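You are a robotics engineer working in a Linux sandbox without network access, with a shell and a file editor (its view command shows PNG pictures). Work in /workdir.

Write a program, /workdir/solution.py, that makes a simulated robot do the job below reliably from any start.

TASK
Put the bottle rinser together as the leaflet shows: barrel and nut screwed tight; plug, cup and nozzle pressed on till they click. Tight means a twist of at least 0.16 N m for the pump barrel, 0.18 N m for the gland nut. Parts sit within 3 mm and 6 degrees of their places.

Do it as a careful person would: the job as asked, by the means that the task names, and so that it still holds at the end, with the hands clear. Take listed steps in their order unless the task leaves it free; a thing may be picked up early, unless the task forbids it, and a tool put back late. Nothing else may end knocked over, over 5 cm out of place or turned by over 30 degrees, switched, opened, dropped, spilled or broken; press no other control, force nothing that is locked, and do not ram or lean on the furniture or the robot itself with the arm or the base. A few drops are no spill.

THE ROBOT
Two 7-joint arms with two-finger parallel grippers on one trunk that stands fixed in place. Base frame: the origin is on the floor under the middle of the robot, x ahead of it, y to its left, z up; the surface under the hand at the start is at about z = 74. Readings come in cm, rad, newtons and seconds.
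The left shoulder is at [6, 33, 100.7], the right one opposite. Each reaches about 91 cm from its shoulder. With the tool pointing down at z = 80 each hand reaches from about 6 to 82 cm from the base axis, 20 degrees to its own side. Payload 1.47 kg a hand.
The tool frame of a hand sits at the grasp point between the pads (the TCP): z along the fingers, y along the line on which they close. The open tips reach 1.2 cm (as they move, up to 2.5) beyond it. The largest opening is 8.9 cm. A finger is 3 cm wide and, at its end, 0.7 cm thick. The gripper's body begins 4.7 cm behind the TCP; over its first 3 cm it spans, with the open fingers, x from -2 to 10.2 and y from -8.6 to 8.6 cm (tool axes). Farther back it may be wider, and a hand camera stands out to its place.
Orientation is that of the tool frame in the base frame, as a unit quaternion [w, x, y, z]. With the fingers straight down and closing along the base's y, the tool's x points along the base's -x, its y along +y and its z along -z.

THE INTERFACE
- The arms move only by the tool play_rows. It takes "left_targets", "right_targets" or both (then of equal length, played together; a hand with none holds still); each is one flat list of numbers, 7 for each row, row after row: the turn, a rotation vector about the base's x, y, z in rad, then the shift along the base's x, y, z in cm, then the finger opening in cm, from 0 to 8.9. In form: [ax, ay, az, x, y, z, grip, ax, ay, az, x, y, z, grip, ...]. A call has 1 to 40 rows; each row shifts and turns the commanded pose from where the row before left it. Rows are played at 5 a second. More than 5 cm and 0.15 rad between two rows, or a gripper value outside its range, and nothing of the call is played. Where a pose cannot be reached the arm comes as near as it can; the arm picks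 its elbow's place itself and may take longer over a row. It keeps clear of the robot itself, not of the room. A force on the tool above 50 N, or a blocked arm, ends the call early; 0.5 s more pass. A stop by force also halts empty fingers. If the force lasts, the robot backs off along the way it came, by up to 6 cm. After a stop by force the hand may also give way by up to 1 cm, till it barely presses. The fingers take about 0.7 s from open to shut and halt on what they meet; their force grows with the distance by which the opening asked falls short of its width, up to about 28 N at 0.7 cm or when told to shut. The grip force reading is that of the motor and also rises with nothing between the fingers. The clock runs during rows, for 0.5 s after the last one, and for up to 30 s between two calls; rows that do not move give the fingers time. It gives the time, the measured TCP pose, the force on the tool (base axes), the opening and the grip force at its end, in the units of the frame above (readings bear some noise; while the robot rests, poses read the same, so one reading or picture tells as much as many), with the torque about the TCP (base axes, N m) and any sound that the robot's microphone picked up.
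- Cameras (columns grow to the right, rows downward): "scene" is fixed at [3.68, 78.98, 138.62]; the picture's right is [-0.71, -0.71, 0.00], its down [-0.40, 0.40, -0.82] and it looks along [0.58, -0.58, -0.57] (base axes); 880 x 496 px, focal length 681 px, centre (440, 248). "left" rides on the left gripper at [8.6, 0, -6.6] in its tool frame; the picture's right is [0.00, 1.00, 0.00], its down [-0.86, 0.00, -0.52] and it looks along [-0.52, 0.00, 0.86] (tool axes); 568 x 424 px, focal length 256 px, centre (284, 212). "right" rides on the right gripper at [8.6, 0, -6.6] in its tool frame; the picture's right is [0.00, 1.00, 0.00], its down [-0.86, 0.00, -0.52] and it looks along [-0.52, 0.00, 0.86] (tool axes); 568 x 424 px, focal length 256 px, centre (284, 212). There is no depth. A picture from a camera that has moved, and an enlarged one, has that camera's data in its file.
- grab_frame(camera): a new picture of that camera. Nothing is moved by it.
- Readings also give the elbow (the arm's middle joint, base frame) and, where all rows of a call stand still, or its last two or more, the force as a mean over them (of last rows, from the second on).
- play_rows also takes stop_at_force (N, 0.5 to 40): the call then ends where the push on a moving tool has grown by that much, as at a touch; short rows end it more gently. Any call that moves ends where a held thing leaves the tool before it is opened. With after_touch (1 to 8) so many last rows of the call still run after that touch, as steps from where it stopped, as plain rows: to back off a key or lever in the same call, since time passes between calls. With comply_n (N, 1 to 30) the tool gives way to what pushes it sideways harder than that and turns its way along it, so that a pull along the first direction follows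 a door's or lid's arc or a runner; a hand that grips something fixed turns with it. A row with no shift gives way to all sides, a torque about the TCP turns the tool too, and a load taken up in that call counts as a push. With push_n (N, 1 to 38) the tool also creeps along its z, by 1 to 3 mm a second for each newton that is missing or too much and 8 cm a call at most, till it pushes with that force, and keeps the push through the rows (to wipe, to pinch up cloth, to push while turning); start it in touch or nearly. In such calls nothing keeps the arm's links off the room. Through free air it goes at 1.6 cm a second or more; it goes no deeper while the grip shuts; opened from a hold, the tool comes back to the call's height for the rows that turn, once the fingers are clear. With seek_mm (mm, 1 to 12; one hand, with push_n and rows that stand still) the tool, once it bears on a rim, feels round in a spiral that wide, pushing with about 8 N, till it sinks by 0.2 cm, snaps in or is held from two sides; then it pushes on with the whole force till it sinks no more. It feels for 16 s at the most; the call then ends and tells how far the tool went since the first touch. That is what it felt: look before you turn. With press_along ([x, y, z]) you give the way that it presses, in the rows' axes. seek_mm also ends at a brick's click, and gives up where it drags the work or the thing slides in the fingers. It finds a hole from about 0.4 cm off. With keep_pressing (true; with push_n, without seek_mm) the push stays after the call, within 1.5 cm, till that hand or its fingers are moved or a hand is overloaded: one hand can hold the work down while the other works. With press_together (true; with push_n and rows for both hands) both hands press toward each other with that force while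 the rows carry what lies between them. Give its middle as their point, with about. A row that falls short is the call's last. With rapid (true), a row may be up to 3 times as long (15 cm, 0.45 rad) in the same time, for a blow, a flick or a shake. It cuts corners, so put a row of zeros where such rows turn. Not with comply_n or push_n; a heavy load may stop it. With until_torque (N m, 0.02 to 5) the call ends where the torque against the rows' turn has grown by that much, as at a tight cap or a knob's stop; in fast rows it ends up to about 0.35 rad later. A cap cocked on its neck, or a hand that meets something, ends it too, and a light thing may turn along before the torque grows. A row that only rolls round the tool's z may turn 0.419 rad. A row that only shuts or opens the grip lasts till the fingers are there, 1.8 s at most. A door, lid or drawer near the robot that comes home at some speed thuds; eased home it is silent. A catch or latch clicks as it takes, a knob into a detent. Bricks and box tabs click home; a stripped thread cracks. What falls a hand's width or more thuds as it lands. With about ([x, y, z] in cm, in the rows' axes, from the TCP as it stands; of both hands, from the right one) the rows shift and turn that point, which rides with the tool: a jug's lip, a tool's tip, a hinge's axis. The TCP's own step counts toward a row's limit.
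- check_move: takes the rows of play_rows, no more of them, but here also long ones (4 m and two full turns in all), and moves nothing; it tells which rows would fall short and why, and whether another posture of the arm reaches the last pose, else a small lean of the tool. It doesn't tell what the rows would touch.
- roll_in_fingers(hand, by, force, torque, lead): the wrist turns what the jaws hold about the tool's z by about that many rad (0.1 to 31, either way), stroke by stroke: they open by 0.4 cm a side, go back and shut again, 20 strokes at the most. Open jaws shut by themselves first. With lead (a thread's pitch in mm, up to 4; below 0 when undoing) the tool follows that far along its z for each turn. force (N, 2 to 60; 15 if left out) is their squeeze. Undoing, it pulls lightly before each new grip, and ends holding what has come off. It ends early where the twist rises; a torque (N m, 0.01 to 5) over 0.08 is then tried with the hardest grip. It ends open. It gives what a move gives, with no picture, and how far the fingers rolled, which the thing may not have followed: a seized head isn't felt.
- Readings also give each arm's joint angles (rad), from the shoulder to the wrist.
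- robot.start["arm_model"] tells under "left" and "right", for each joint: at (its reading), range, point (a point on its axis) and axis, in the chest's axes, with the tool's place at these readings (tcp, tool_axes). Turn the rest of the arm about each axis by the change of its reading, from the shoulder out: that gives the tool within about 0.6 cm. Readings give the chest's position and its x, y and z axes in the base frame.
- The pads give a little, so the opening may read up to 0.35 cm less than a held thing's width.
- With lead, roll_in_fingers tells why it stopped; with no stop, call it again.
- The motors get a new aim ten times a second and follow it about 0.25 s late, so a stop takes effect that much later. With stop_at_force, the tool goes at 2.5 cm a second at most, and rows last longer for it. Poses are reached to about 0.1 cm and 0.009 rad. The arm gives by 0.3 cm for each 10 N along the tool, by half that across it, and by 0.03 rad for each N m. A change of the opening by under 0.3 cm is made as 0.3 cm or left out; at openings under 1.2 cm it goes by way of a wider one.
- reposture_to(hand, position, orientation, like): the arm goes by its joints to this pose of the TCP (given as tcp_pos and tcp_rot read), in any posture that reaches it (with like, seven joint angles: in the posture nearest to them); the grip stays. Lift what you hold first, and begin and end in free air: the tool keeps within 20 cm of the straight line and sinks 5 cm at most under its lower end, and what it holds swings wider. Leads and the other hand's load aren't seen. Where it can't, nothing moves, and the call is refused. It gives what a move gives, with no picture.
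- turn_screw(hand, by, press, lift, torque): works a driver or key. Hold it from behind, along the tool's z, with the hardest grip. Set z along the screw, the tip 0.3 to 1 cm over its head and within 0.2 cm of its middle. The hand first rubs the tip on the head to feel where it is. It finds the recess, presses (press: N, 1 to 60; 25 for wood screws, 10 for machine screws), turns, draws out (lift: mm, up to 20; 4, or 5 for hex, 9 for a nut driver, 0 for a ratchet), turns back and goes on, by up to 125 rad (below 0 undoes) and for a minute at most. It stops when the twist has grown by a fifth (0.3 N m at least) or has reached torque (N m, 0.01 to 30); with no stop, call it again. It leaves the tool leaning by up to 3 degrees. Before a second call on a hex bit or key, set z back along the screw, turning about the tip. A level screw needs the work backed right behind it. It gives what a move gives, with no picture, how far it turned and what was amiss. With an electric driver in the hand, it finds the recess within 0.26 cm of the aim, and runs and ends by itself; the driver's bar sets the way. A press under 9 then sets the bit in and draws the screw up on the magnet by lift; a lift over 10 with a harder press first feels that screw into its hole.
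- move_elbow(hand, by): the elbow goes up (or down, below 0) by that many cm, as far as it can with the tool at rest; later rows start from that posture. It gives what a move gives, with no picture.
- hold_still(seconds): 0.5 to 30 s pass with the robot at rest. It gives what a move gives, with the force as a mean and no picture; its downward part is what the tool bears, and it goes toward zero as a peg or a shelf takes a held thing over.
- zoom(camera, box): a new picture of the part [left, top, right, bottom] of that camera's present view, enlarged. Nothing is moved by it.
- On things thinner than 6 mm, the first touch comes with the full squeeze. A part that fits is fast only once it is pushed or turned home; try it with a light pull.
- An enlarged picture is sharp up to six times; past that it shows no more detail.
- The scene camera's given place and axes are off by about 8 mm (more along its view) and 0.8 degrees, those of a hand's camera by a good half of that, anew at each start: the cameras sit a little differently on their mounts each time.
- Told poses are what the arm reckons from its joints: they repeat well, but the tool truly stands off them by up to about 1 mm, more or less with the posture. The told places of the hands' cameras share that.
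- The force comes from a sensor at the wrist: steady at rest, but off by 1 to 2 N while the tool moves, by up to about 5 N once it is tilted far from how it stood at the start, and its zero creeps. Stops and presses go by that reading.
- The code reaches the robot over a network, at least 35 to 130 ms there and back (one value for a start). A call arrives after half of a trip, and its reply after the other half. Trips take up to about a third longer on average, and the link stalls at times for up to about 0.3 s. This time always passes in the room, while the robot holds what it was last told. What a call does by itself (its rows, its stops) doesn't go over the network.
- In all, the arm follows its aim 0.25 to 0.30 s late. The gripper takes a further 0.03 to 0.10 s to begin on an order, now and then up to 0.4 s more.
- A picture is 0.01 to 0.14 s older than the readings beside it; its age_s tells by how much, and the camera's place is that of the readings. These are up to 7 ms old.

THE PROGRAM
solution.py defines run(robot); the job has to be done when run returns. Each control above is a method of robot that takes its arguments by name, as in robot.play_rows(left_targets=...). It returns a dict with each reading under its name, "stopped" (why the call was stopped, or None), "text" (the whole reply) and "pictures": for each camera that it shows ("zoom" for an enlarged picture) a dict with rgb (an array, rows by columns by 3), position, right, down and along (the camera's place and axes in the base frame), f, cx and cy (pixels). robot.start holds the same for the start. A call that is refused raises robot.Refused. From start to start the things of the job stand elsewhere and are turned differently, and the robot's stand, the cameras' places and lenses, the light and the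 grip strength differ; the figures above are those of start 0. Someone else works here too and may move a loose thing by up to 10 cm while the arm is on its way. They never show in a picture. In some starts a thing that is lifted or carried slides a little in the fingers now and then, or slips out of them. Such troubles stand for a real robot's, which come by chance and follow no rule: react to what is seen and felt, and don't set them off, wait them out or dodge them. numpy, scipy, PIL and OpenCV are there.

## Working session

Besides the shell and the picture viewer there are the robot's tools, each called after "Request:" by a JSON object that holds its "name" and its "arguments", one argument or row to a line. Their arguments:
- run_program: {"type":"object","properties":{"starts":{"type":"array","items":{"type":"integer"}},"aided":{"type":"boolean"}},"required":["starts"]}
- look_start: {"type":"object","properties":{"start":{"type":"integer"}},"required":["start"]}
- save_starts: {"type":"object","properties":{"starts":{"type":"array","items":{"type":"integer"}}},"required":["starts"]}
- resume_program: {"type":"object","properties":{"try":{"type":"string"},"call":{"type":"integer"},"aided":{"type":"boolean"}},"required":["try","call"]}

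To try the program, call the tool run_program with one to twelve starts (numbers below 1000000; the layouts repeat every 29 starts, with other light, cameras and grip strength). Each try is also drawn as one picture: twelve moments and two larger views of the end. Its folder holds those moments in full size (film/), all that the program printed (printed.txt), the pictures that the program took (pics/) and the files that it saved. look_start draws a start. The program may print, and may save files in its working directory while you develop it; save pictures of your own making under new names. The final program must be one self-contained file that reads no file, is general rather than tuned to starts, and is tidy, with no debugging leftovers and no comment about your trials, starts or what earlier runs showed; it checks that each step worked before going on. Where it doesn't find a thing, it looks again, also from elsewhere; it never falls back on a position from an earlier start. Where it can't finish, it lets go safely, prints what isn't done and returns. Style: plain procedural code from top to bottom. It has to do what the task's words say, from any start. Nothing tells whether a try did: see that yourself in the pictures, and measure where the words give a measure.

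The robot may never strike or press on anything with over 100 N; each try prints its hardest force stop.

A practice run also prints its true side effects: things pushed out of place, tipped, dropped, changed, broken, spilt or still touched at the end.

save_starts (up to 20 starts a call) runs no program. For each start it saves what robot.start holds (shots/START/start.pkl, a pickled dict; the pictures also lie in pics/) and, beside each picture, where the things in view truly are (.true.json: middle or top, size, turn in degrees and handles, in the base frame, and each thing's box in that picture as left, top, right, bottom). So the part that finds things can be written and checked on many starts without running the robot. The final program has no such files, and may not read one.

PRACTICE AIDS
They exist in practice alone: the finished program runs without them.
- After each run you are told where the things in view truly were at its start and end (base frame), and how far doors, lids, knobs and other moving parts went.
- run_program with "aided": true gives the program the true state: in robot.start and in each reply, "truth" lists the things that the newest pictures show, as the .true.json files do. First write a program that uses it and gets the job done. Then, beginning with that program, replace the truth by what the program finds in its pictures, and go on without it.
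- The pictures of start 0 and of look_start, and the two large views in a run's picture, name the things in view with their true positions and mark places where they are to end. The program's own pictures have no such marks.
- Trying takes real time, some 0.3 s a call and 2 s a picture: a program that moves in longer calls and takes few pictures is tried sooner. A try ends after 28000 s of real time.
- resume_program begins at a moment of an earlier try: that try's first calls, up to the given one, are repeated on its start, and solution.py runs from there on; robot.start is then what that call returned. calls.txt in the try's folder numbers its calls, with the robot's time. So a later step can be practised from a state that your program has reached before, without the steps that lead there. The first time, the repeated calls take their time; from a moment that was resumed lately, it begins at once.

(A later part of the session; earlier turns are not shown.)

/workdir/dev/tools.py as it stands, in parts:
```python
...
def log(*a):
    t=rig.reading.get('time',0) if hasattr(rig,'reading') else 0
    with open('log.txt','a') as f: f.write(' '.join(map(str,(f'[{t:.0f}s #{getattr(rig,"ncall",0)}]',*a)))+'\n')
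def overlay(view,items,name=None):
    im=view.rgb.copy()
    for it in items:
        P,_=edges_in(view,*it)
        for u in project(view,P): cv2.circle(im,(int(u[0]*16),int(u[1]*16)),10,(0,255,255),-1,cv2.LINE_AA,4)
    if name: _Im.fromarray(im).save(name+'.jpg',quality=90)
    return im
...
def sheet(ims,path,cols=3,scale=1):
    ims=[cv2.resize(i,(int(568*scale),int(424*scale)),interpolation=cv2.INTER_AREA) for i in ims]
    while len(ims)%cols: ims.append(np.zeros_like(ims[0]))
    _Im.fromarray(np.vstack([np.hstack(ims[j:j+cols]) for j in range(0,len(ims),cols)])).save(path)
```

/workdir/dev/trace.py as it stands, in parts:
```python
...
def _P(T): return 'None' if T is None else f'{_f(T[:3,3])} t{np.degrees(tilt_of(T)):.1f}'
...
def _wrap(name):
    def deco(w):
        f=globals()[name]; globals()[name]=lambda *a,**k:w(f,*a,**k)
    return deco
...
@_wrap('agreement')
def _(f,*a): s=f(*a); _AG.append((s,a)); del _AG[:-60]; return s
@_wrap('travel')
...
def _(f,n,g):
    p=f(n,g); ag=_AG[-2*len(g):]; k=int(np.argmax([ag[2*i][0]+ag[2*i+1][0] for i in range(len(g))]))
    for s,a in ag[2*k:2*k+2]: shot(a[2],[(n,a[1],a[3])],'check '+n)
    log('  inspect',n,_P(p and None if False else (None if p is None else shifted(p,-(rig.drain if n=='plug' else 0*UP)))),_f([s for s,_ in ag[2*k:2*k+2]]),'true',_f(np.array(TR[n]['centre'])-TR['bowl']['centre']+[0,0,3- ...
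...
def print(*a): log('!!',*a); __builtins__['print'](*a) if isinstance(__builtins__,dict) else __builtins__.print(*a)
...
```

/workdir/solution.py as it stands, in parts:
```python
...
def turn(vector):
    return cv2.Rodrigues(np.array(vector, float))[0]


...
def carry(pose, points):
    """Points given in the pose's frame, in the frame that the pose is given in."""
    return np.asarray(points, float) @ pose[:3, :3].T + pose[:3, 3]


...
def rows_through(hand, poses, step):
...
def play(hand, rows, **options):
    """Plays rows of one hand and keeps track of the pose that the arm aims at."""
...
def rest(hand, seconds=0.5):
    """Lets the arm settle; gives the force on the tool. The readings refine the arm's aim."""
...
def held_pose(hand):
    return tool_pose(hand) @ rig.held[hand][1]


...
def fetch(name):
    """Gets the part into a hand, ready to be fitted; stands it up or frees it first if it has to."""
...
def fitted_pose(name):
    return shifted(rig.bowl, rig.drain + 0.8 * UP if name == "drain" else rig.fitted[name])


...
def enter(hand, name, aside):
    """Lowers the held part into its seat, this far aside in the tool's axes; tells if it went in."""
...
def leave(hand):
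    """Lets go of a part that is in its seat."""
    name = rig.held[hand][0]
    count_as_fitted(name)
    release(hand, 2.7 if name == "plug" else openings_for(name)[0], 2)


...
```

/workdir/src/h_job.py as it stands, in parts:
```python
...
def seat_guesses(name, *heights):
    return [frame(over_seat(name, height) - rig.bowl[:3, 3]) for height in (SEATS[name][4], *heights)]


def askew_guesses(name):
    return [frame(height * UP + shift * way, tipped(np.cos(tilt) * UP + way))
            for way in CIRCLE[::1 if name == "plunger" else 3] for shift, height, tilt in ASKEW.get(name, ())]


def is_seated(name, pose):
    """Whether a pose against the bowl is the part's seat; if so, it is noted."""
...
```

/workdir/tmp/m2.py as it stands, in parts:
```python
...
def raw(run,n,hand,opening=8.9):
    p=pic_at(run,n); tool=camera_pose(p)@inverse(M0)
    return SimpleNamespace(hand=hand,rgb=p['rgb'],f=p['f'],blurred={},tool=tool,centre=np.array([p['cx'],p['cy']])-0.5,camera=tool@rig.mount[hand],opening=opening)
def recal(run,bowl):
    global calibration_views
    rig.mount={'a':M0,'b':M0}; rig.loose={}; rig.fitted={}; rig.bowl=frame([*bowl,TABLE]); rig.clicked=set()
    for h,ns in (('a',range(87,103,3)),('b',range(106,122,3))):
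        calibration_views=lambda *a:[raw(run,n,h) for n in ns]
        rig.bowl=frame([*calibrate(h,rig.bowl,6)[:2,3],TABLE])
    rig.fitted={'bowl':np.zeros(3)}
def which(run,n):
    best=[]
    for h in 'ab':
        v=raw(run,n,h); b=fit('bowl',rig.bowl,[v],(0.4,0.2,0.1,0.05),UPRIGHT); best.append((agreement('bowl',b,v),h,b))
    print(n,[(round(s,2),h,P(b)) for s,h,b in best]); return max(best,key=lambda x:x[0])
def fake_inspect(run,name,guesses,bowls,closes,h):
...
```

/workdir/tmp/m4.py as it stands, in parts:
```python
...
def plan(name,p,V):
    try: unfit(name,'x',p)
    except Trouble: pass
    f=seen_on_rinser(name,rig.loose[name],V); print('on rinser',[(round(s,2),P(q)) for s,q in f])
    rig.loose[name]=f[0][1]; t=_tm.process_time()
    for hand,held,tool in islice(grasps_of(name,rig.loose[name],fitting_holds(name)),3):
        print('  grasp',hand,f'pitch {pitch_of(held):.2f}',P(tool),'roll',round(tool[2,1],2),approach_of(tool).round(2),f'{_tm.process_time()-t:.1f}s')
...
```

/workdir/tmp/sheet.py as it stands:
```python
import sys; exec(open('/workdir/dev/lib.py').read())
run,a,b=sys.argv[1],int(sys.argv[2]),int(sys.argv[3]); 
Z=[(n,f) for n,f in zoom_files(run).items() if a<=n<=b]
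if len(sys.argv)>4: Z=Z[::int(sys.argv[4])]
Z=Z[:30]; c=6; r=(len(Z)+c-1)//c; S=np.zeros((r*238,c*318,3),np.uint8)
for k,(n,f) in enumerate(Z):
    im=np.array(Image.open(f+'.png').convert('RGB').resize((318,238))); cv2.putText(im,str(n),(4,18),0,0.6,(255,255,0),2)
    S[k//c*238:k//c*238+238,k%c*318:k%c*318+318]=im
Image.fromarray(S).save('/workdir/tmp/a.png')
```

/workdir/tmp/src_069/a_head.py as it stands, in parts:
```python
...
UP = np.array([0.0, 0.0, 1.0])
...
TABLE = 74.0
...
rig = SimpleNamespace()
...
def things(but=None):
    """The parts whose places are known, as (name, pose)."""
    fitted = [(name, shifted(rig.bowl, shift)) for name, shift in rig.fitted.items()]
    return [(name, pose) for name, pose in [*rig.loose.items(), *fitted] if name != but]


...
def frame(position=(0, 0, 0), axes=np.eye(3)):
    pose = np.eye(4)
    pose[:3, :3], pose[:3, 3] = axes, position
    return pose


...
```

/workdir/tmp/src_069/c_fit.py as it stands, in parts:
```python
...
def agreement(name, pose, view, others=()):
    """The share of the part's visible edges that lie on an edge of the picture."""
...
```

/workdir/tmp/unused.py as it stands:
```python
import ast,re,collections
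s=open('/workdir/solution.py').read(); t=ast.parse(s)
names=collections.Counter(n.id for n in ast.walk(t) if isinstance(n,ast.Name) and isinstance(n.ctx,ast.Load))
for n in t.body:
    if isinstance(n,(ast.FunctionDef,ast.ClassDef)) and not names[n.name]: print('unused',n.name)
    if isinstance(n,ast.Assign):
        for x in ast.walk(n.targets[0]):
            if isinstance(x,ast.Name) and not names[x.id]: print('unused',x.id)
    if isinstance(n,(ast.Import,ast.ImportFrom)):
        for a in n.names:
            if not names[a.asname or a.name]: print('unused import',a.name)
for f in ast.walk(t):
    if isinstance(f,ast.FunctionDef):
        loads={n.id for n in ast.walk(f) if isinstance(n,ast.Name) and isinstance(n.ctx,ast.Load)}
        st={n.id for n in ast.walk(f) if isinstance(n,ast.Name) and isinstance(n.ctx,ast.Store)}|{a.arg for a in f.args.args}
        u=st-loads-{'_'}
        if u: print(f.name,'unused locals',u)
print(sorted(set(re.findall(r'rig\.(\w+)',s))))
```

```bash
cd /workdir && cat > tmp/m5.py <<'E'
exec(open('/workdir/tmp/m4.py').read().split("run='069_start138'")[0])
run='069_start157'; recal(run,[35.7,8.3]); rig.bowl=frame([35.7,8.3,TABLE]); h='b'; rig.fitted.update(strainer=0.8*UP,seal=1.35*UP,barrel=1.87*UP,ball=2.9*UP,spring=3.15*UP,plunger=7.68*UP)
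p,V=fake_inspect(run,'plunger',seat_guesses('plunger',8.23)+askew_guesses('plunger'),(558,562),(559,563),h); print(is_seated('plunger',p))
B=rig.bowl; ims=[]
for ns in ((570,573),(576,579),(620,623),(626,629)):
    rig.bowl=B; _,h,b=which(run,ns[0]); V=[raw(run,n,h) for n in ns]; print(h,[round(agreement('plunger',B@p,v,things('plunger')),2) for v in V])
    ims+=[overlay(v,[('plunger',B@p),('bowl',B)]) for v in V]
    rig.fitted['plunger']=7.68*UP; rig.loose.pop('plunger',None)
    try: plan('plunger',p,V)
    except IndexError: pass
    q,V=fake_inspect(run,'plunger',seat_guesses('plunger',8.23)+askew_guesses('plunger'),ns,ns,h); print('   ',q[:3,2])
sheet(ims,'/workdir/tmp/b.png',4,0.8)
E
python3 tmp/m5.py
```

```text
seal bottom 3.251689503787574
seal bottom 3.2516894602761823
seal bottom 3.251497770999336
seal bottom 3.251497770999336
plunger ('[-0.03  0.26  8.11] t31.4', [0.75, 0.76]) 3.1s
False
570 [(0.48, 'a', '[35.82  8.27 74.06] t0.0'), (0.28, 'b', '[35.81  8.38 74.24] t0.0')]
a [0.46, 0.42]
on rinser [(np.float64(0.74), '[35.76  8.61 82.07] t31.0')]
  grasp right pitch -0.00 [36.17  4.15 89.51] t149.0 roll 0.0 [0. 0. 1.] 0.1s
  grasp right pitch -0.00 [36.17  4.15 89.51] t149.0 roll 0.0 [0. 0. 1.] 0.1s
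  grasp left pitch -0.00 [36.17  4.15 89.51] t149.0 roll -0.13 [-0.13 -0.04  0.99] 0.1s
plunger ('[-0.05  0.35  8.  ] t31.1', [0.66, 0.65]) 3.1s
    [ 0.046 -0.514  0.856]
576 [(0.48, 'a', '[35.76  8.39 73.98] t0.0'), (0.23, 'b', '[35.79  8.29 74.32] t0.0')]
a [0.58, 0.24]
on rinser [(np.float64(0.79), '[35.81  8.58 82.2 ] t31.1')]
  grasp right pitch -0.25 [36.25  4.32 89.72] t163.2 roll 0.0 [0. 0. 1.] 0.0s
  grasp right pitch -0.00 [36.27  4.12 89.63] t148.9 roll 0.0 [0. 0. 1.] 0.0s
  grasp right pitch -0.00 [36.27  4.12 89.63] t148.9 roll 0.0 [0. 0. 1.] 0.0s
plunger ('[0.   0.28 8.13] t31.1', [0.65, 0.74]) 2.8s
    [ 0.05  -0.514  0.856]
620 [(0.27, 'a', '[35.86  8.44 73.85] t0.0'), (0.45, 'b', '[35.79  8.42 74.01] t0.0')]
b [0.3, 0.3]
on rinser [(np.float64(0.8), '[35.77  8.68 82.04] t31.1')]
  grasp right pitch -0.00 [35.7   4.19 89.47] t148.9 roll -0.26 [ 0.23 -0.12  0.97] 0.0s
  grasp left pitch -0.00 [35.7   4.19 89.47] t148.9 roll 0.0 [ 0. -0.  1.] 0.0s
  grasp right pitch -0.25 [35.64  4.39 89.56] t162.3 roll 0.13 [-0.13 -0.03  0.99] 0.0s
plunger ('[-0.    0.26  8.07] t31.2', [0.72, 0.82]) 3.1s
    [-0.009 -0.518  0.855]
626 [(0.25, 'a', '[35.7   8.63 73.78] t0.0'), (0.49, 'b', '[35.76  8.43 74.01] t0.0')]
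b [0.26, 0.36]
on rinser [(np.float64(0.69), '[35.72  8.66 82.06] t30.8')]
  grasp right pitch -0.00 [35.72  4.21 89.51] t149.2 roll 0.0 [0. 0. 1.] 0.0s
  grasp right pitch -0.00 [35.72  4.21 89.51] t149.2 roll 0.0 [0. 0. 1.] 0.1s
  grasp right pitch -0.00 [35.72  4.21 89.51] t149.2 roll -0.13 [ 0.13 -0.03  0.99] 0.1s
plunger ('[-0.02  0.24  8.08] t31.3', [0.8, 0.83]) 2.9s
    [-0.01  -0.52   0.854]
```

View /workdir/tmp/b.png

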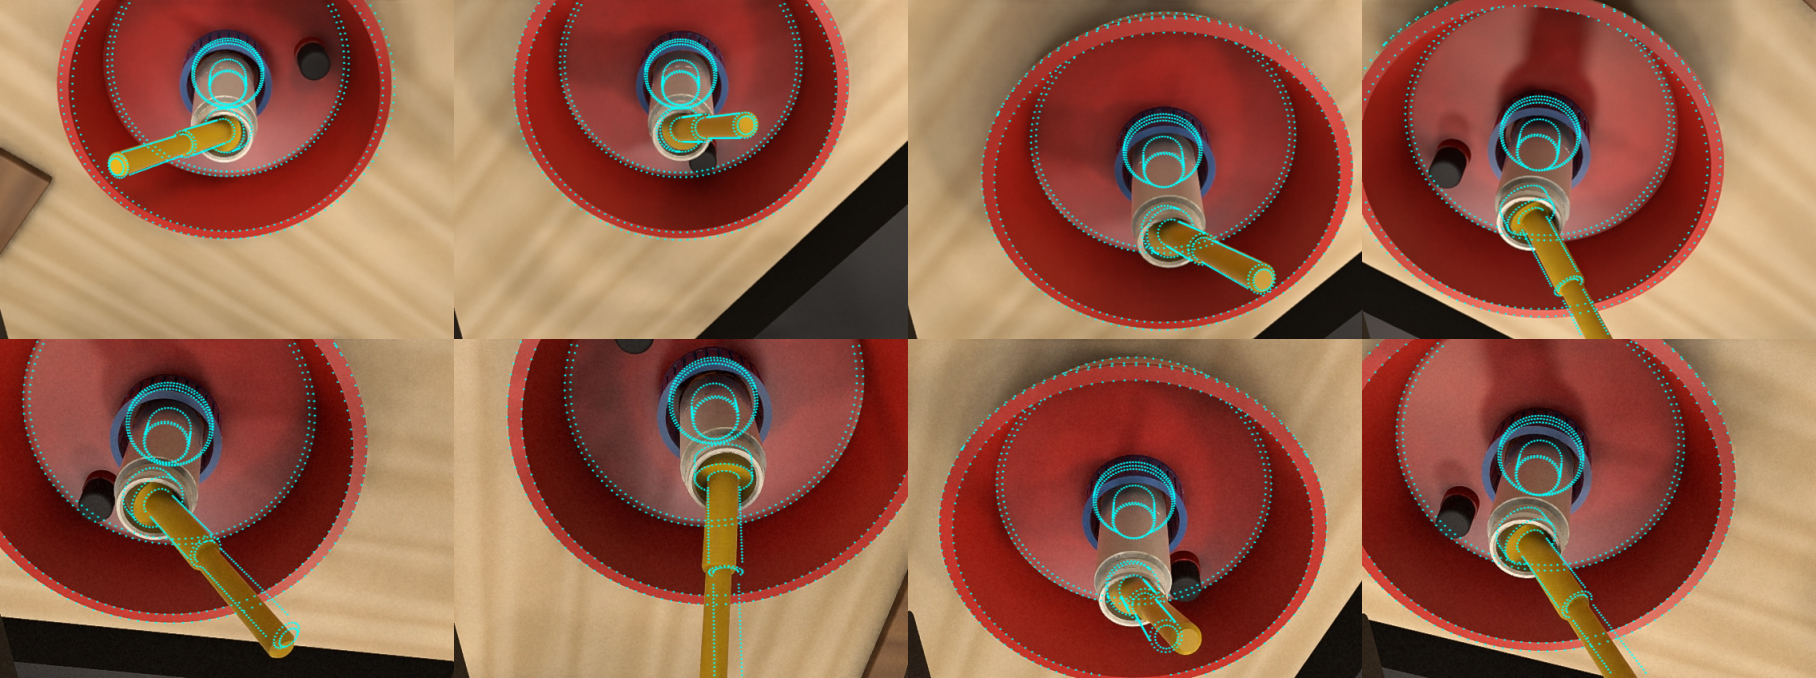

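```bash
cd /workdir && cat mk.sh && python3 - <<'E'
s=open('dev/trace.py').read()
s=s.replace("del _AG[:-60]","del _AG[:-200]")
s=s.replace("ag=_AG[-2*len(g):]; k=int(np.argmax([ag[2*i][0]+ag[2*i+1][0] for i in range(len(g))]))","ag=_AG[-2*(len(g)+2):]; k=int(np.argmax([ag[2*i][0]+ag[2*i+1][0] for i in range(len(ag)//2)]))")
open('dev/trace.py','w').write(s)
E
cat > tmp/res.py <<'E'

_INJ=set()
def _practise(n):
    p=np.array(rig.robot.start['pictures']['right']['position'])
    if n in _INJ or min(np.linalg.norm(p-q) for q in ([31.98,-34.8,116.79],[34.04,-17.86,113.51]))>0.8: return False
    _INJ.add(n); log('  PRACTISE',n); return True
@_wrap('lay_in')
def _(f,n):
    if n=='strainer' and 'seal' in rig.fitted and n in rig.fitted and _practise(n):
        rig.loose[n]=fitted_pose(n); del rig.fitted[n]
        h=fetch(n); enter(h,n,np.array([0.5,0.0])); leave(h)
    return f(n)
@_wrap('leave')
def _(f,h):
    if rig.held[h][0]=='plunger' and _practise('plunger'):
        c=carry(held_pose(h),[0,0,0.43]); a=rig.aim[h]
        play(h,rows_through(h,[frame(c+0.45*k*UP,turn(0.48*k*a[:3,1]))@frame(-c)@a for k in np.linspace(0.1,1,10)],0.6),stop_at_force=9); rest(h); log('  tipped',_P(held_pose(h)))
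    return f(h)
E
./mk.sh && python3 tmp/unused.py; awk 'length>110' solution.py; cp solution.py tmp/cand_070.py; rm -rf tmp/src_070; cp -r src tmp/src_070; ./mk.sh dev/tools.py dev/trace.py tmp/res.py && python3 -c "import ast;ast.parse(open('solution.py').read())" && python3 -c "
import solution as s; print(len(s.askew_guesses('plunger')),len(s.askew_guesses('bush')),len(s.askew_guesses('seal')))"; grep -n "_AG\[" dev/trace.py | cut -c1-120
```

```text
#!/bin/sh
cd /workdir
cat src/[a-h]_*.py "$@" > solution.py
python3 -m py_compile solution.py
unused run
['aim', 'aim_weight', 'arms', 'boards', 'bowl', 'chance', 'chest', 'clicked', 'clicks', 'drain', 'fitted', 'focal', 'grip', 'ground', 'guesses', 'held', 'leaflet', 'leeway', 'loose', 'mishaps', 'mount', 'picture_size', 'reading', 'robot', 'surveys', 'working']
64 0 22
30:def _(f,*a): s=f(*a); _AG.append((s,a)); del _AG[:-200]; return s
39:    finally: log('  calib',hand,_f(difference(rig.mount[hand],m)*np.repeat([57.3,1],3)),'agree',_f([s for s,_ in _AG[
72:    b=rig.bowl; _AG.clear(); f(hand,n); log('    hover',n,'bowl moved',_f((rig.bowl-b)[:2,3]),f'{_AG[-1][0]:.2f}' if 
93:    p=f(n,g); ag=_AG[-2*(len(g)+2):]; k=int(np.argmax([ag[2*i][0]+ag[2*i+1][0] for i in range(len(ag)//2)]))
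100:        s,a=max(_AG[-3:],key=lambda x:x[0]); log('    screwed',n,_f(rig.fitted.get(n,0)),f't{np.degrees(tilt_of(a[1]
111:def _(f,views): f(views); log('  drain',_f(rig.drain),f'{np.linalg.norm(rig.drain):.2f}',_f([s for s,_ in _AG[-2:]])
```

```bash
cd /workdir && for d in runs/060_* runs/067_* runs/069_*; do echo "$d $(wc -l < $d/calls.txt) $(tail -1 $d/calls.txt | awk '{print $2}')s: $(cut -c1-70 $d/printed.txt | tr '\n' '|')"; done; python3 tmp/sheet.py 069_start143 215 520 2; cp tmp/a.png tmp/a143.png
```

```text
runs/060_start126 919 1303.4s: The rinser is together.|
runs/060_start127 990 1445.5s: the left hand was stopped: stopped in row 13 (left hand): the held thi|The rinser is together.|
runs/060_start128 489 699.7s: the strainer is no longer where it was|it found no way there; nothing moved|the seal is not round the boss|the seal is nowhere to be seen|Not fitted: seal, barrel, ball, spring, plunger, bush, nut, grid, cup,|
runs/060_start129 938 1343.9s: The rinser is together.|
runs/060_start130 945 1413.9s: the nozzle is no longer where it was|The rinser is together.|
runs/060_start131 989 1410.3s: the left hand was stopped: stopped in row 11 (left hand): the held thi|the right hand was stopped: stopped in row 9 (right hand): the held th|The rinser is together.|
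runs/060_start132 1111 1523.9s: the plug is not held as it should be|the seal is not held as it should be|The rinser is together.|
runs/060_start133 912 1321.8s: The rinser is together.|
runs/060_start134 851 1205.2s: The rinser is together.|
runs/060_start135 945 1380.4s: The rinser is together.|
runs/067_start116 855 1281.9s: The rinser is together.|
runs/067_start117 906 1353.1s: the left hand was stopped: stopped in row 5 (left hand): the held thin|the bush doesn't sit right|the bush is nowhere to be seen|Not fitted: bush, nut, grid, cup, nozzle|
runs/067_start118 934 1340.7s: the left hand was stopped: stopped in row 6 (left hand): the held thin|the right arm finds no way to a good posture|the left hand was stopped: stopped in row 7 (left hand): the held thin|The rinser is together.|
runs/067_start119 1033 1549.0s: the plug is no longer where it was|The rinser is together.|
runs/067_start120 882 1263.0s: The rinser is together.|
runs/067_start121 880 1303.8s: The rinser is together.|
runs/067_start122 911 1411.4s: the nut is not held as it should be|the nut is not on its thread|the fingers can't get at the nut|the fingers can't get at the nut|the fingers can't get at the nut|the fingers can't get at the nut|the fingers can't get at the nut|the fingers can't get at the nut|the fingers can't get at the nut|the fingers can't get at the nut|Not fitted: nut, grid, cup, nozzle|
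runs/067_start123 1156 1599.3s: the bowl is no longer where it was|The rinser is together.|
runs/067_start124 855 1332.4s: the strainer is no longer where it was|The rinser is together.|
runs/067_start125 919 1344.8s: the fingers did not close on the seal|The rinser is together.|
runs/069_start136 839 1257.6s: The rinser is together.|
runs/069_start137 969 1409.5s: the strainer is no longer where it was|The rinser is together.|
runs/069_start138 969 1442.1s: the right hand was stopped: stopped in row 6 (right hand): the held th|The rinser is together.|
runs/069_start139 923 1375.5s: the bowl is no longer where it was|The rinser is together.|
runs/069_start140 1068 1622.7s: the bush won't come to lie as it should|The rinser is together.|
runs/069_start141 967 1445.5s: The rinser is together.|
runs/069_start142 997 1405.4s: the seal won't come to lie as it should|the bush is no longer where it was|The rinser is together.|
runs/069_start143 1089 1528.3s: the strainer is no longer where it was|the seal won't come to lie as it should|The rinser is together.|
runs/069_start144 977 1388.0s: the plug is not held as it should be|The rinser is together.|
runs/069_start157 806 1266.0s: the plunger doesn't sit right|the plunger is nowhere to be seen|Not fitted: plunger, bush, nut, grid, cup, nozzle|
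```

View /workdir/tmp/a143.png

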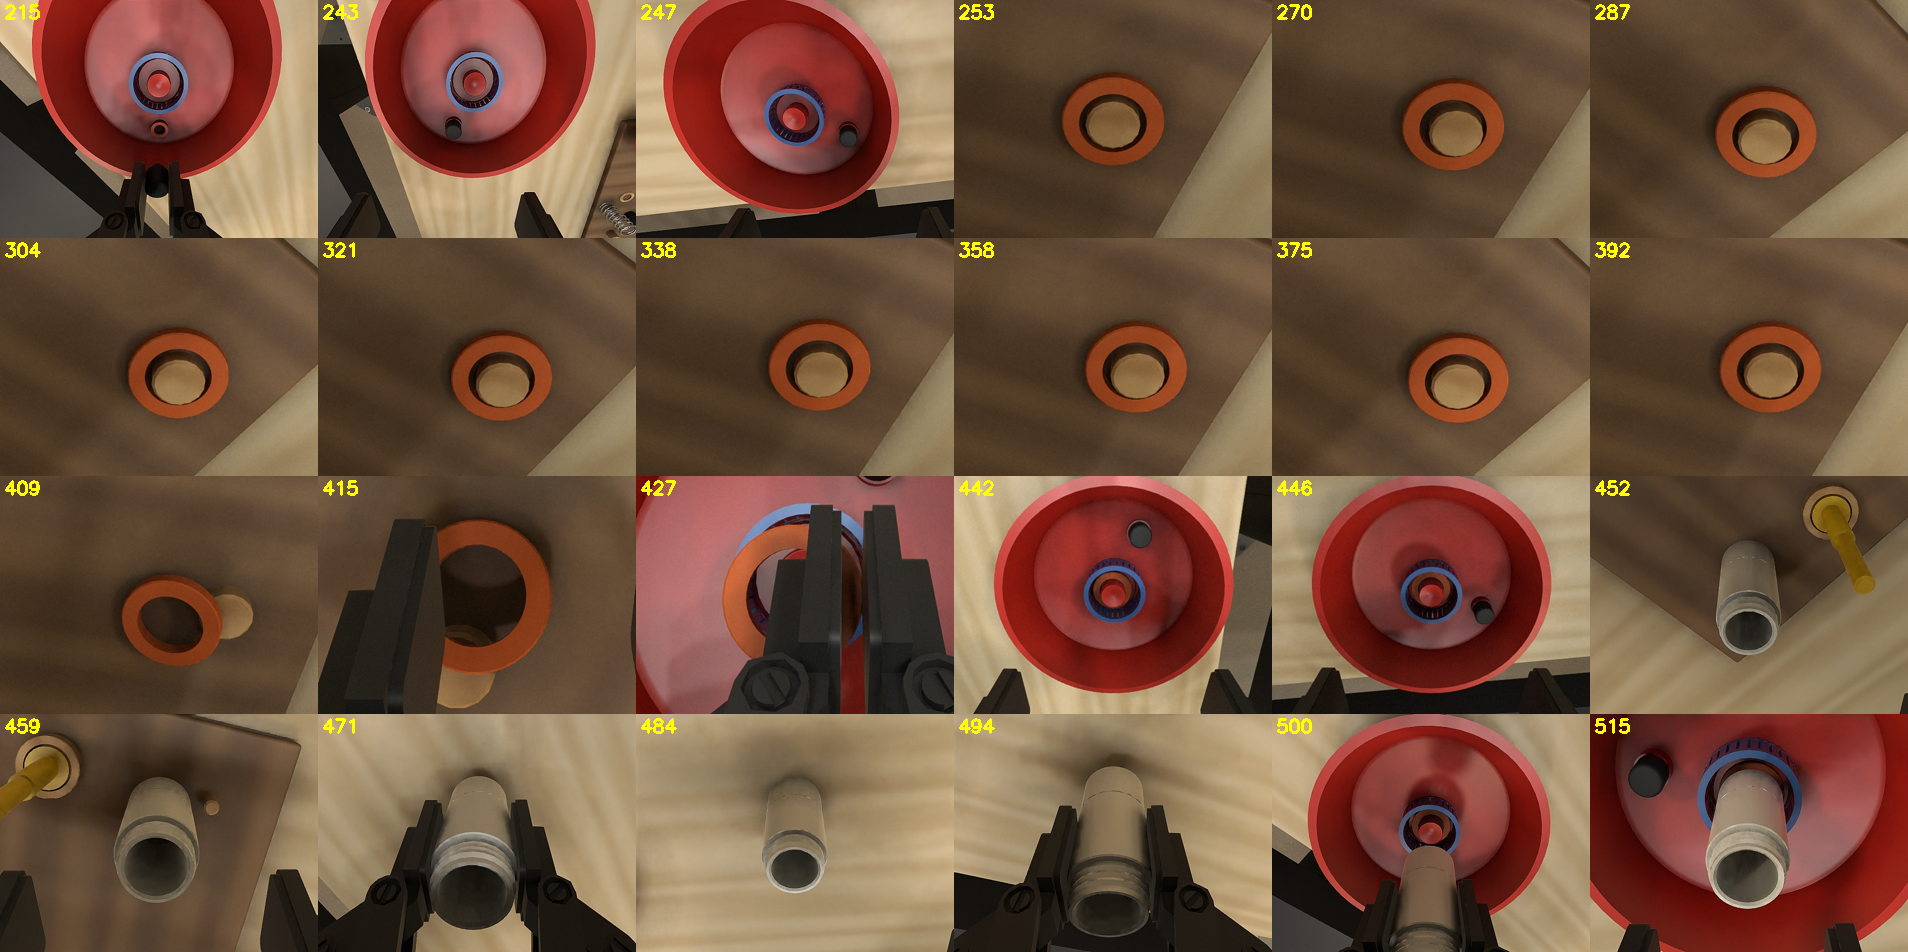

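```bash
cd /workdir && for f in runs/04[2-9]*/log.txt runs/05*/log.txt runs/06*/log.txt; do n=$(grep -c "  shift seal" $f); [ $n -gt 0 ] && echo -n "$(echo $f | cut -d/ -f2):$n "; done; echo; grep -l '_v' runs/*/solution.py >/dev/null; for f in $(grep -l "  shift seal" runs/0*/log.txt | tail -40); do if grep -q "      \. " $f; then echo $f; grep -A16 "  shift seal" $f | cut -c1-150 | head -40; fi; done | tail -90; python3 tmp/sheet.py 069_start142 200 420 1; cp tmp/a.png tmp/a142.png;  python3 tmp/sheet.py 069_start140 560 800 1
```

```text
044_start68:1 047_start25:2 047_start27:7 048_start27:13 049_start25:1 
[366s #239]        play_rows left {'stop_at_force': 2.5} [58.43 28.03 77.96] stopped in row 4 (left hand): touch; the commanded pose now lies on the r
[368s #241]       . play_rows left [58.43 28.04 77.97] 4.64 0.0 [-0.1 -0.8 -0.1] [57.5, 27.9, 75.2]
[369s #242]       . play_rows left [58.37 27.97 80.95] 4.64 0.0 [0.1 -0.4 -0.2] [57.5, 27.9, 75.2]
[369s #242]   shifted seal [58.43 28.04 75.00] t0.0
[377s #248]   look seal [57.55 27.97 75.00] t0.0 err[0.05 0.07 0.05] tt0 scores [0.86]
[377s #248]   shift seal [57.55 27.97 75.00] t0.0
[380s #249]       . play_rows left [57.55 27.95 79.99] 4.56 0.1 [0.2 -0.4 -0.2] [57.5, 27.9, 75.2]
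[381s #250]       . play_rows left [57.56 27.92 78.19] 4.56 0.0 [0.1 -0.4 -0.4] [57.5, 27.9, 75.2]
[382s #251]       . play_rows left [57.61 27.94 77.45] 4.56 0.0 [0.1 -0.3 -0.1] [57.5, 27.9, 75.2]
[385s #253]       . play_rows left [57.62 27.93 77.46] 3.6 5.2 [0.2 -0.2 -0.2] [57.5, 27.9, 75.4]
[386s #254]       . play_rows left [58.30 27.91 78.53] 3.36 0.1 [0.2 -0.6 -0.3] [57.5, 27.9, 75.2]
[386s #254]        play_rows left {} [58.30 27.91 78.53] stopped in row 4 (left hand): the held thing left the tool
[387s #255]       . play_rows left [58.33 27.95 78.21] 3.36 0.1 [0.1 -0.4 0.0] [57.5, 27.9, 75.2]
[388s #256]       . play_rows left [58.30 27.95 77.95] 3.36 0.0 [0.0 -0.4 -0.3] [57.5, 27.9, 75.2]
[388s #256]        play_rows left {'stop_at_force': 2.5} [58.30 27.95 77.95] stopped in row 4 (left hand): touch; the commanded pose now lies on the r
[391s #258]       . play_rows left [58.30 27.95 77.95] 4.56 0.0 [0.1 -0.5 -0.2] [57.5, 27.9, 75.2]
[392s #259]       . play_rows left [58.23 27.91 80.91] 4.56 0.1 [0.2 -0.7 -0.3] [57.5, 27.9, 75.2]
[392s #259]   shifted seal [58.30 27.95 75.00] t0.0
[400s #265]   look seal [57.52 27.95 75.00] t0.0 err[0.02 0.05 0.05] tt0 scores [0.86]
[400s #265]   shift seal [57.52 27.95 75.00] t0.0
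[402s #266]       . play_rows left [57.54 27.97 79.98] 4.64 0.1 [-0.1 -0.5 -0.3] [57.5, 27.9, 75.2]
[403s #267]       . play_rows left [57.53 27.92 78.18] 4.64 0.0 [0.2 -0.6 -0.2] [57.5, 27.9, 75.2]
[405s #268]       . play_rows left [57.54 27.96 77.47] 4.64 0.0 [0.2 -0.6 -0.2] [57.5, 27.9, 75.2]
[408s #270]       . play_rows left [57.54 27.95 77.47] 3.6 3.2 [0.0 -0.6 -0.1] [57.5, 27.9, 75.3]
[409s #271]       . play_rows left [58.31 27.88 78.59] 3.44 0.1 [0.1 -0.5 -0.3] [58.1, 27.9, 75.7]
[409s #271]        play_rows left {} [58.31 27.88 78.59] stopped in row 4 (left hand): the held thing left the tool
[410s #272]       . play_rows left [58.29 27.88 78.19] 3.48 0.9 [-0.1 -0.3 0.2] [58.0, 27.9, 75.7]
[411s #273]       . play_rows left [58.29 27.89 78.12] 3.44 0.0 [0.1 -0.5 -0.4] [57.7, 28.0, 75.6]
[411s #273]        play_rows left {'stop_at_force': 2.5} [58.29 27.89 78.12] stopped in row 3 (left hand): touch; the commanded pose now lies on the r
[413s #275]       . play_rows left [58.29 27.90 78.13] 4.64 0.0 [0.0 -0.6 -0.3] [57.7, 27.9, 75.2]
[414s #276]       . play_rows left [58.30 27.90 81.12] 4.64 0.0 [0.1 -0.7 -0.7] [57.7, 27.9, 75.2]
runs/048_start27/log.txt
[355s #231]   shift seal [57.55 27.95 75.00] t0.0
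[357s #232]       . play_rows left [57.50 27.94 80.07] 4.64 0.1 [0.1 -0.4 -0.2] [57.5, 27.9, 75.2]
[358s #233]       . play_rows left [57.56 27.94 78.27] 4.64 0.0 [0.1 -0.5 0.1] [57.5, 27.9, 75.2]
[360s #234]       . play_rows left [57.56 27.98 77.60] 4.64 0.1 [0.0 -0.4 -0.2] [57.5, 27.9, 75.2]
[362s #236]       . play_rows left [57.55 27.98 77.61] 3.6 3.8 [0.2 -0.6 -0.2] [57.5, 28.0, 75.4]
[363s #237]       . play_rows left [57.53 28.00 79.37] 3.44 0.0 [-0.3 -0.4 -0.2] [57.6, 28.0, 75.2]
[363s #237]        play_rows left {} [57.53 28.00 79.37] stopped in row 4 (left hand): the held thing left the tool
[364s #238]       . play_rows left [57.57 27.97 78.12] 3.44 0.2 [0.1 -0.3 -0.1] [57.6, 28.0, 75.2]
[366s #239]       . play_rows left [57.56 27.97 77.93] 3.44 0.4 [0.2 -0.4 0.3] [57.6, 28.0, 75.3]
[366s #239]        play_rows left {'stop_at_force': 2.5} [57.56 27.97 77.93] stopped in row 4 (left hand): touch; the commanded pose now lies on the r
[368s #241]       . play_rows left [57.56 27.96 77.93] 4.64 0.1 [0.2 -0.3 -0.2] [57.6, 28.0, 75.2]
[369s #242]       . play_rows left [57.53 28.01 80.93] 4.64 0.1 [-0.1 -0.5 -0.1] [57.6, 28.0, 75.2]
[369s #242]   shifted seal [57.56 27.97 75.00] t0.0
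[377s #248]   look seal [57.57 28.02 75.00] t0.0 err[-0.03 0.02 0.05] tt0 scores [0.87]
[377s #248]   shift seal [57.57 28.02 75.00] t0.0
[380s #249]       . play_rows left [57.59 28.11 79.93] 4.56 0.0 [-0.2 -0.8 0.0] [57.6, 28.0, 75.2]
[382s #250]       . play_rows left [57.61 28.11 78.16] 4.56 0.0 [0.1 -0.3 -0.3] [57.6, 28.0, 75.2]
[383s #251]       . play_rows left [57.62 28.09 77.47] 4.56 0.0 [0.0 -0.4 -0.1] [57.6, 28.0, 75.2]
[386s #253]       . play_rows left [57.63 28.08 77.48] 3.6 5.0 [0.2 -0.4 -0.4] [57.6, 28.1, 75.4]
[387s #254]       . play_rows left [57.57 28.03 79.73] 3.36 0.0 [0.1 -0.4 -0.3] [57.5, 28.0, 75.2]
[387s #254]        play_rows left {} [57.57 28.03 79.73] stopped in row 5 (left hand): the held thing left the tool
[388s #255]       . play_rows left [57.58 28.05 78.19] 3.36 0.2 [-0.1 -0.5 -0.1] [57.5, 28.0, 75.2]
[390s #256]       . play_rows left [57.62 28.01 77.95] 3.36 0.1 [-0.1 -0.7 0.2] [57.5, 28.0, 75.3]
[390s #256]        play_rows left {'stop_at_force': 2.5} [57.62 28.01 77.95] stopped in row 4 (left hand): touch; the commanded pose now lies on the r
[392s #258]       . play_rows left [57.62 28.01 77.95] 4.56 0.0 [0.0 -0.5 -0.1] [57.5, 28.0, 75.2]
[393s #259]       . play_rows left [57.60 28.02 80.94] 4.56 0.0 [0.0 -0.5 -0.3] [57.5, 28.0, 75.2]
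[393s #259]   shifted seal [57.62 28.01 75.00] t0.0
[401s #265]   look seal [57.52 28.05 75.00] t0.0 err[0.02 0.05 0.05] tt0 scores [0.85]
[401s #265]   shift seal [57.52 28.05 75.00] t0.0
[404s #266]       . play_rows left [57.48 27.97 80.00] 4.64 0.0 [0.4 -0.2 -0.1] [57.5, 28.0, 75.2]
[405s #267]       . play_rows left [57.45 27.98 78.20] 4.64 0.1 [0.2 -0.5 -0.4] [57.5, 28.0, 75.2]
[407s #268]       . play_rows left [57.43 28.00 77.53] 4.64 0.1 [0.2 -0.6 -0.2] [57.5, 28.0, 75.2]
[410s #270]       . play_rows left [57.45 27.97 77.48] 3.6 3.5 [0.1 -0.7 -0.2] [57.5, 28.0, 75.3]
[411s #271]       . play_rows left [57.44 28.00 79.32] 3.48 0.0 [0.2 -0.5 -0.3] [57.5, 27.9, 75.2]
[411s #271]        play_rows left {} [57.44 28.00 79.32] stopped in row 4 (left hand): the held thing left the tool
[413s #272]       . play_rows left [57.47 27.99 78.16] 3.48 0.1 [0.2 -0.4 0.0] [57.5, 27.9, 75.2]
[414s #273]       . play_rows left [57.47 27.98 77.93] 3.48 0.0 [0.3 -0.5 0.0] [57.5, 27.9, 75.2]
[414s #273]        play_rows left {'stop_at_force': 2.5} [57.47 27.98 77.93] stopped in row 4 (left hand): touch; the commanded pose now lies on the r
[416s #275]       . play_rows left [57.47 27.98 77.93] 4.6 0.0 [0.2 -0.6 -0.3] [57.5, 27.9, 75.2]
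[417s #276]       . play_rows left [57.45 27.94 80.91] 4.6 0.0 [-0.2 -0.6 -0.2] [57.5, 27.9, 75.2]
runs/049_start25/log.txt
[378s #261]   shift seal [50.17 20.66 74.79] t26.1
[383s #262]       . play_rows left [49.54 19.69 80.58] 4.55 0.0 [0.9 -0.9 0.6] [50.1, 20.6, 75.0]
[384s #263]       . play_rows left [49.53 19.81 79.48] 4.55 0.1 [0.5 -0.8 0.7] [50.1, 20.6, 75.0]
[385s #264]       . play_rows left [49.58 19.71 77.69] 4.55 0.1 [0.6 -0.8 0.4] [50.1, 20.6, 75.0]
[386s #265]       . play_rows left [49.56 19.73 76.97] 4.55 0.1 [1.0 -0.5 0.6] [50.1, 20.6, 75.0]
[389s #267]       . play_rows left [49.55 19.72 76.98] 3.52 3.7 [1.0 -0.6 0.6] [50.1, 20.6, 75.0]
[392s #268]       . play_rows left [46.95 23.83 79.42] 3.37 0.0 [0.4 -0.7 0.3] [50.2, 20.7, 75.0]
[394s #269]       . play_rows left [46.95 23.91 77.44] 3.37 0.0 [0.0 0.0 1.3] [50.1, 20.7, 75.0]
[394s #269]        play_rows left {'stop_at_force': 3} [46.95 23.91 77.44] stopped in row 5 (left hand): touch; the commanded pose now lies on the row
[396s #271]       . play_rows left [46.92 23.91 77.44] 4.55 0.1 [0.3 -0.2 0.7] [50.4, 20.4, 75.1]
[397s #272]       . play_rows left [46.92 23.91 80.44] 4.55 0.1 [0.3 -0.2 0.4] [50.4, 20.4, 75.0]
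[397s #272]   shifted seal [46.95 23.91 74.00] t0.0
[411s #284]   look seal [50.42 20.47 74.79] t26.4 err[-0.02 -0.04 0.02] tt26 scores [0.87]
[411s #284]   take seal left pitch 0.60 lean 8 roll 0 clear 0.60 [-1.43 -1.46 2.64]
[423s #294]     held seal gap 0.55 26.5 moved [-0.22 -0.01 -0.10] -0.0deg agree [0.21 0.22 0.74 0.74 0.14 0.12]
[429s #299]     held seal gap 0.55 26.9 moved [-0.00 -0.00 0.01] 0.0deg agree [0.75 0.15 0.18 0.45 0.44 0.25]
[429s #300]     hover seal bowl moved [-0.07 0.04] 0.82
```

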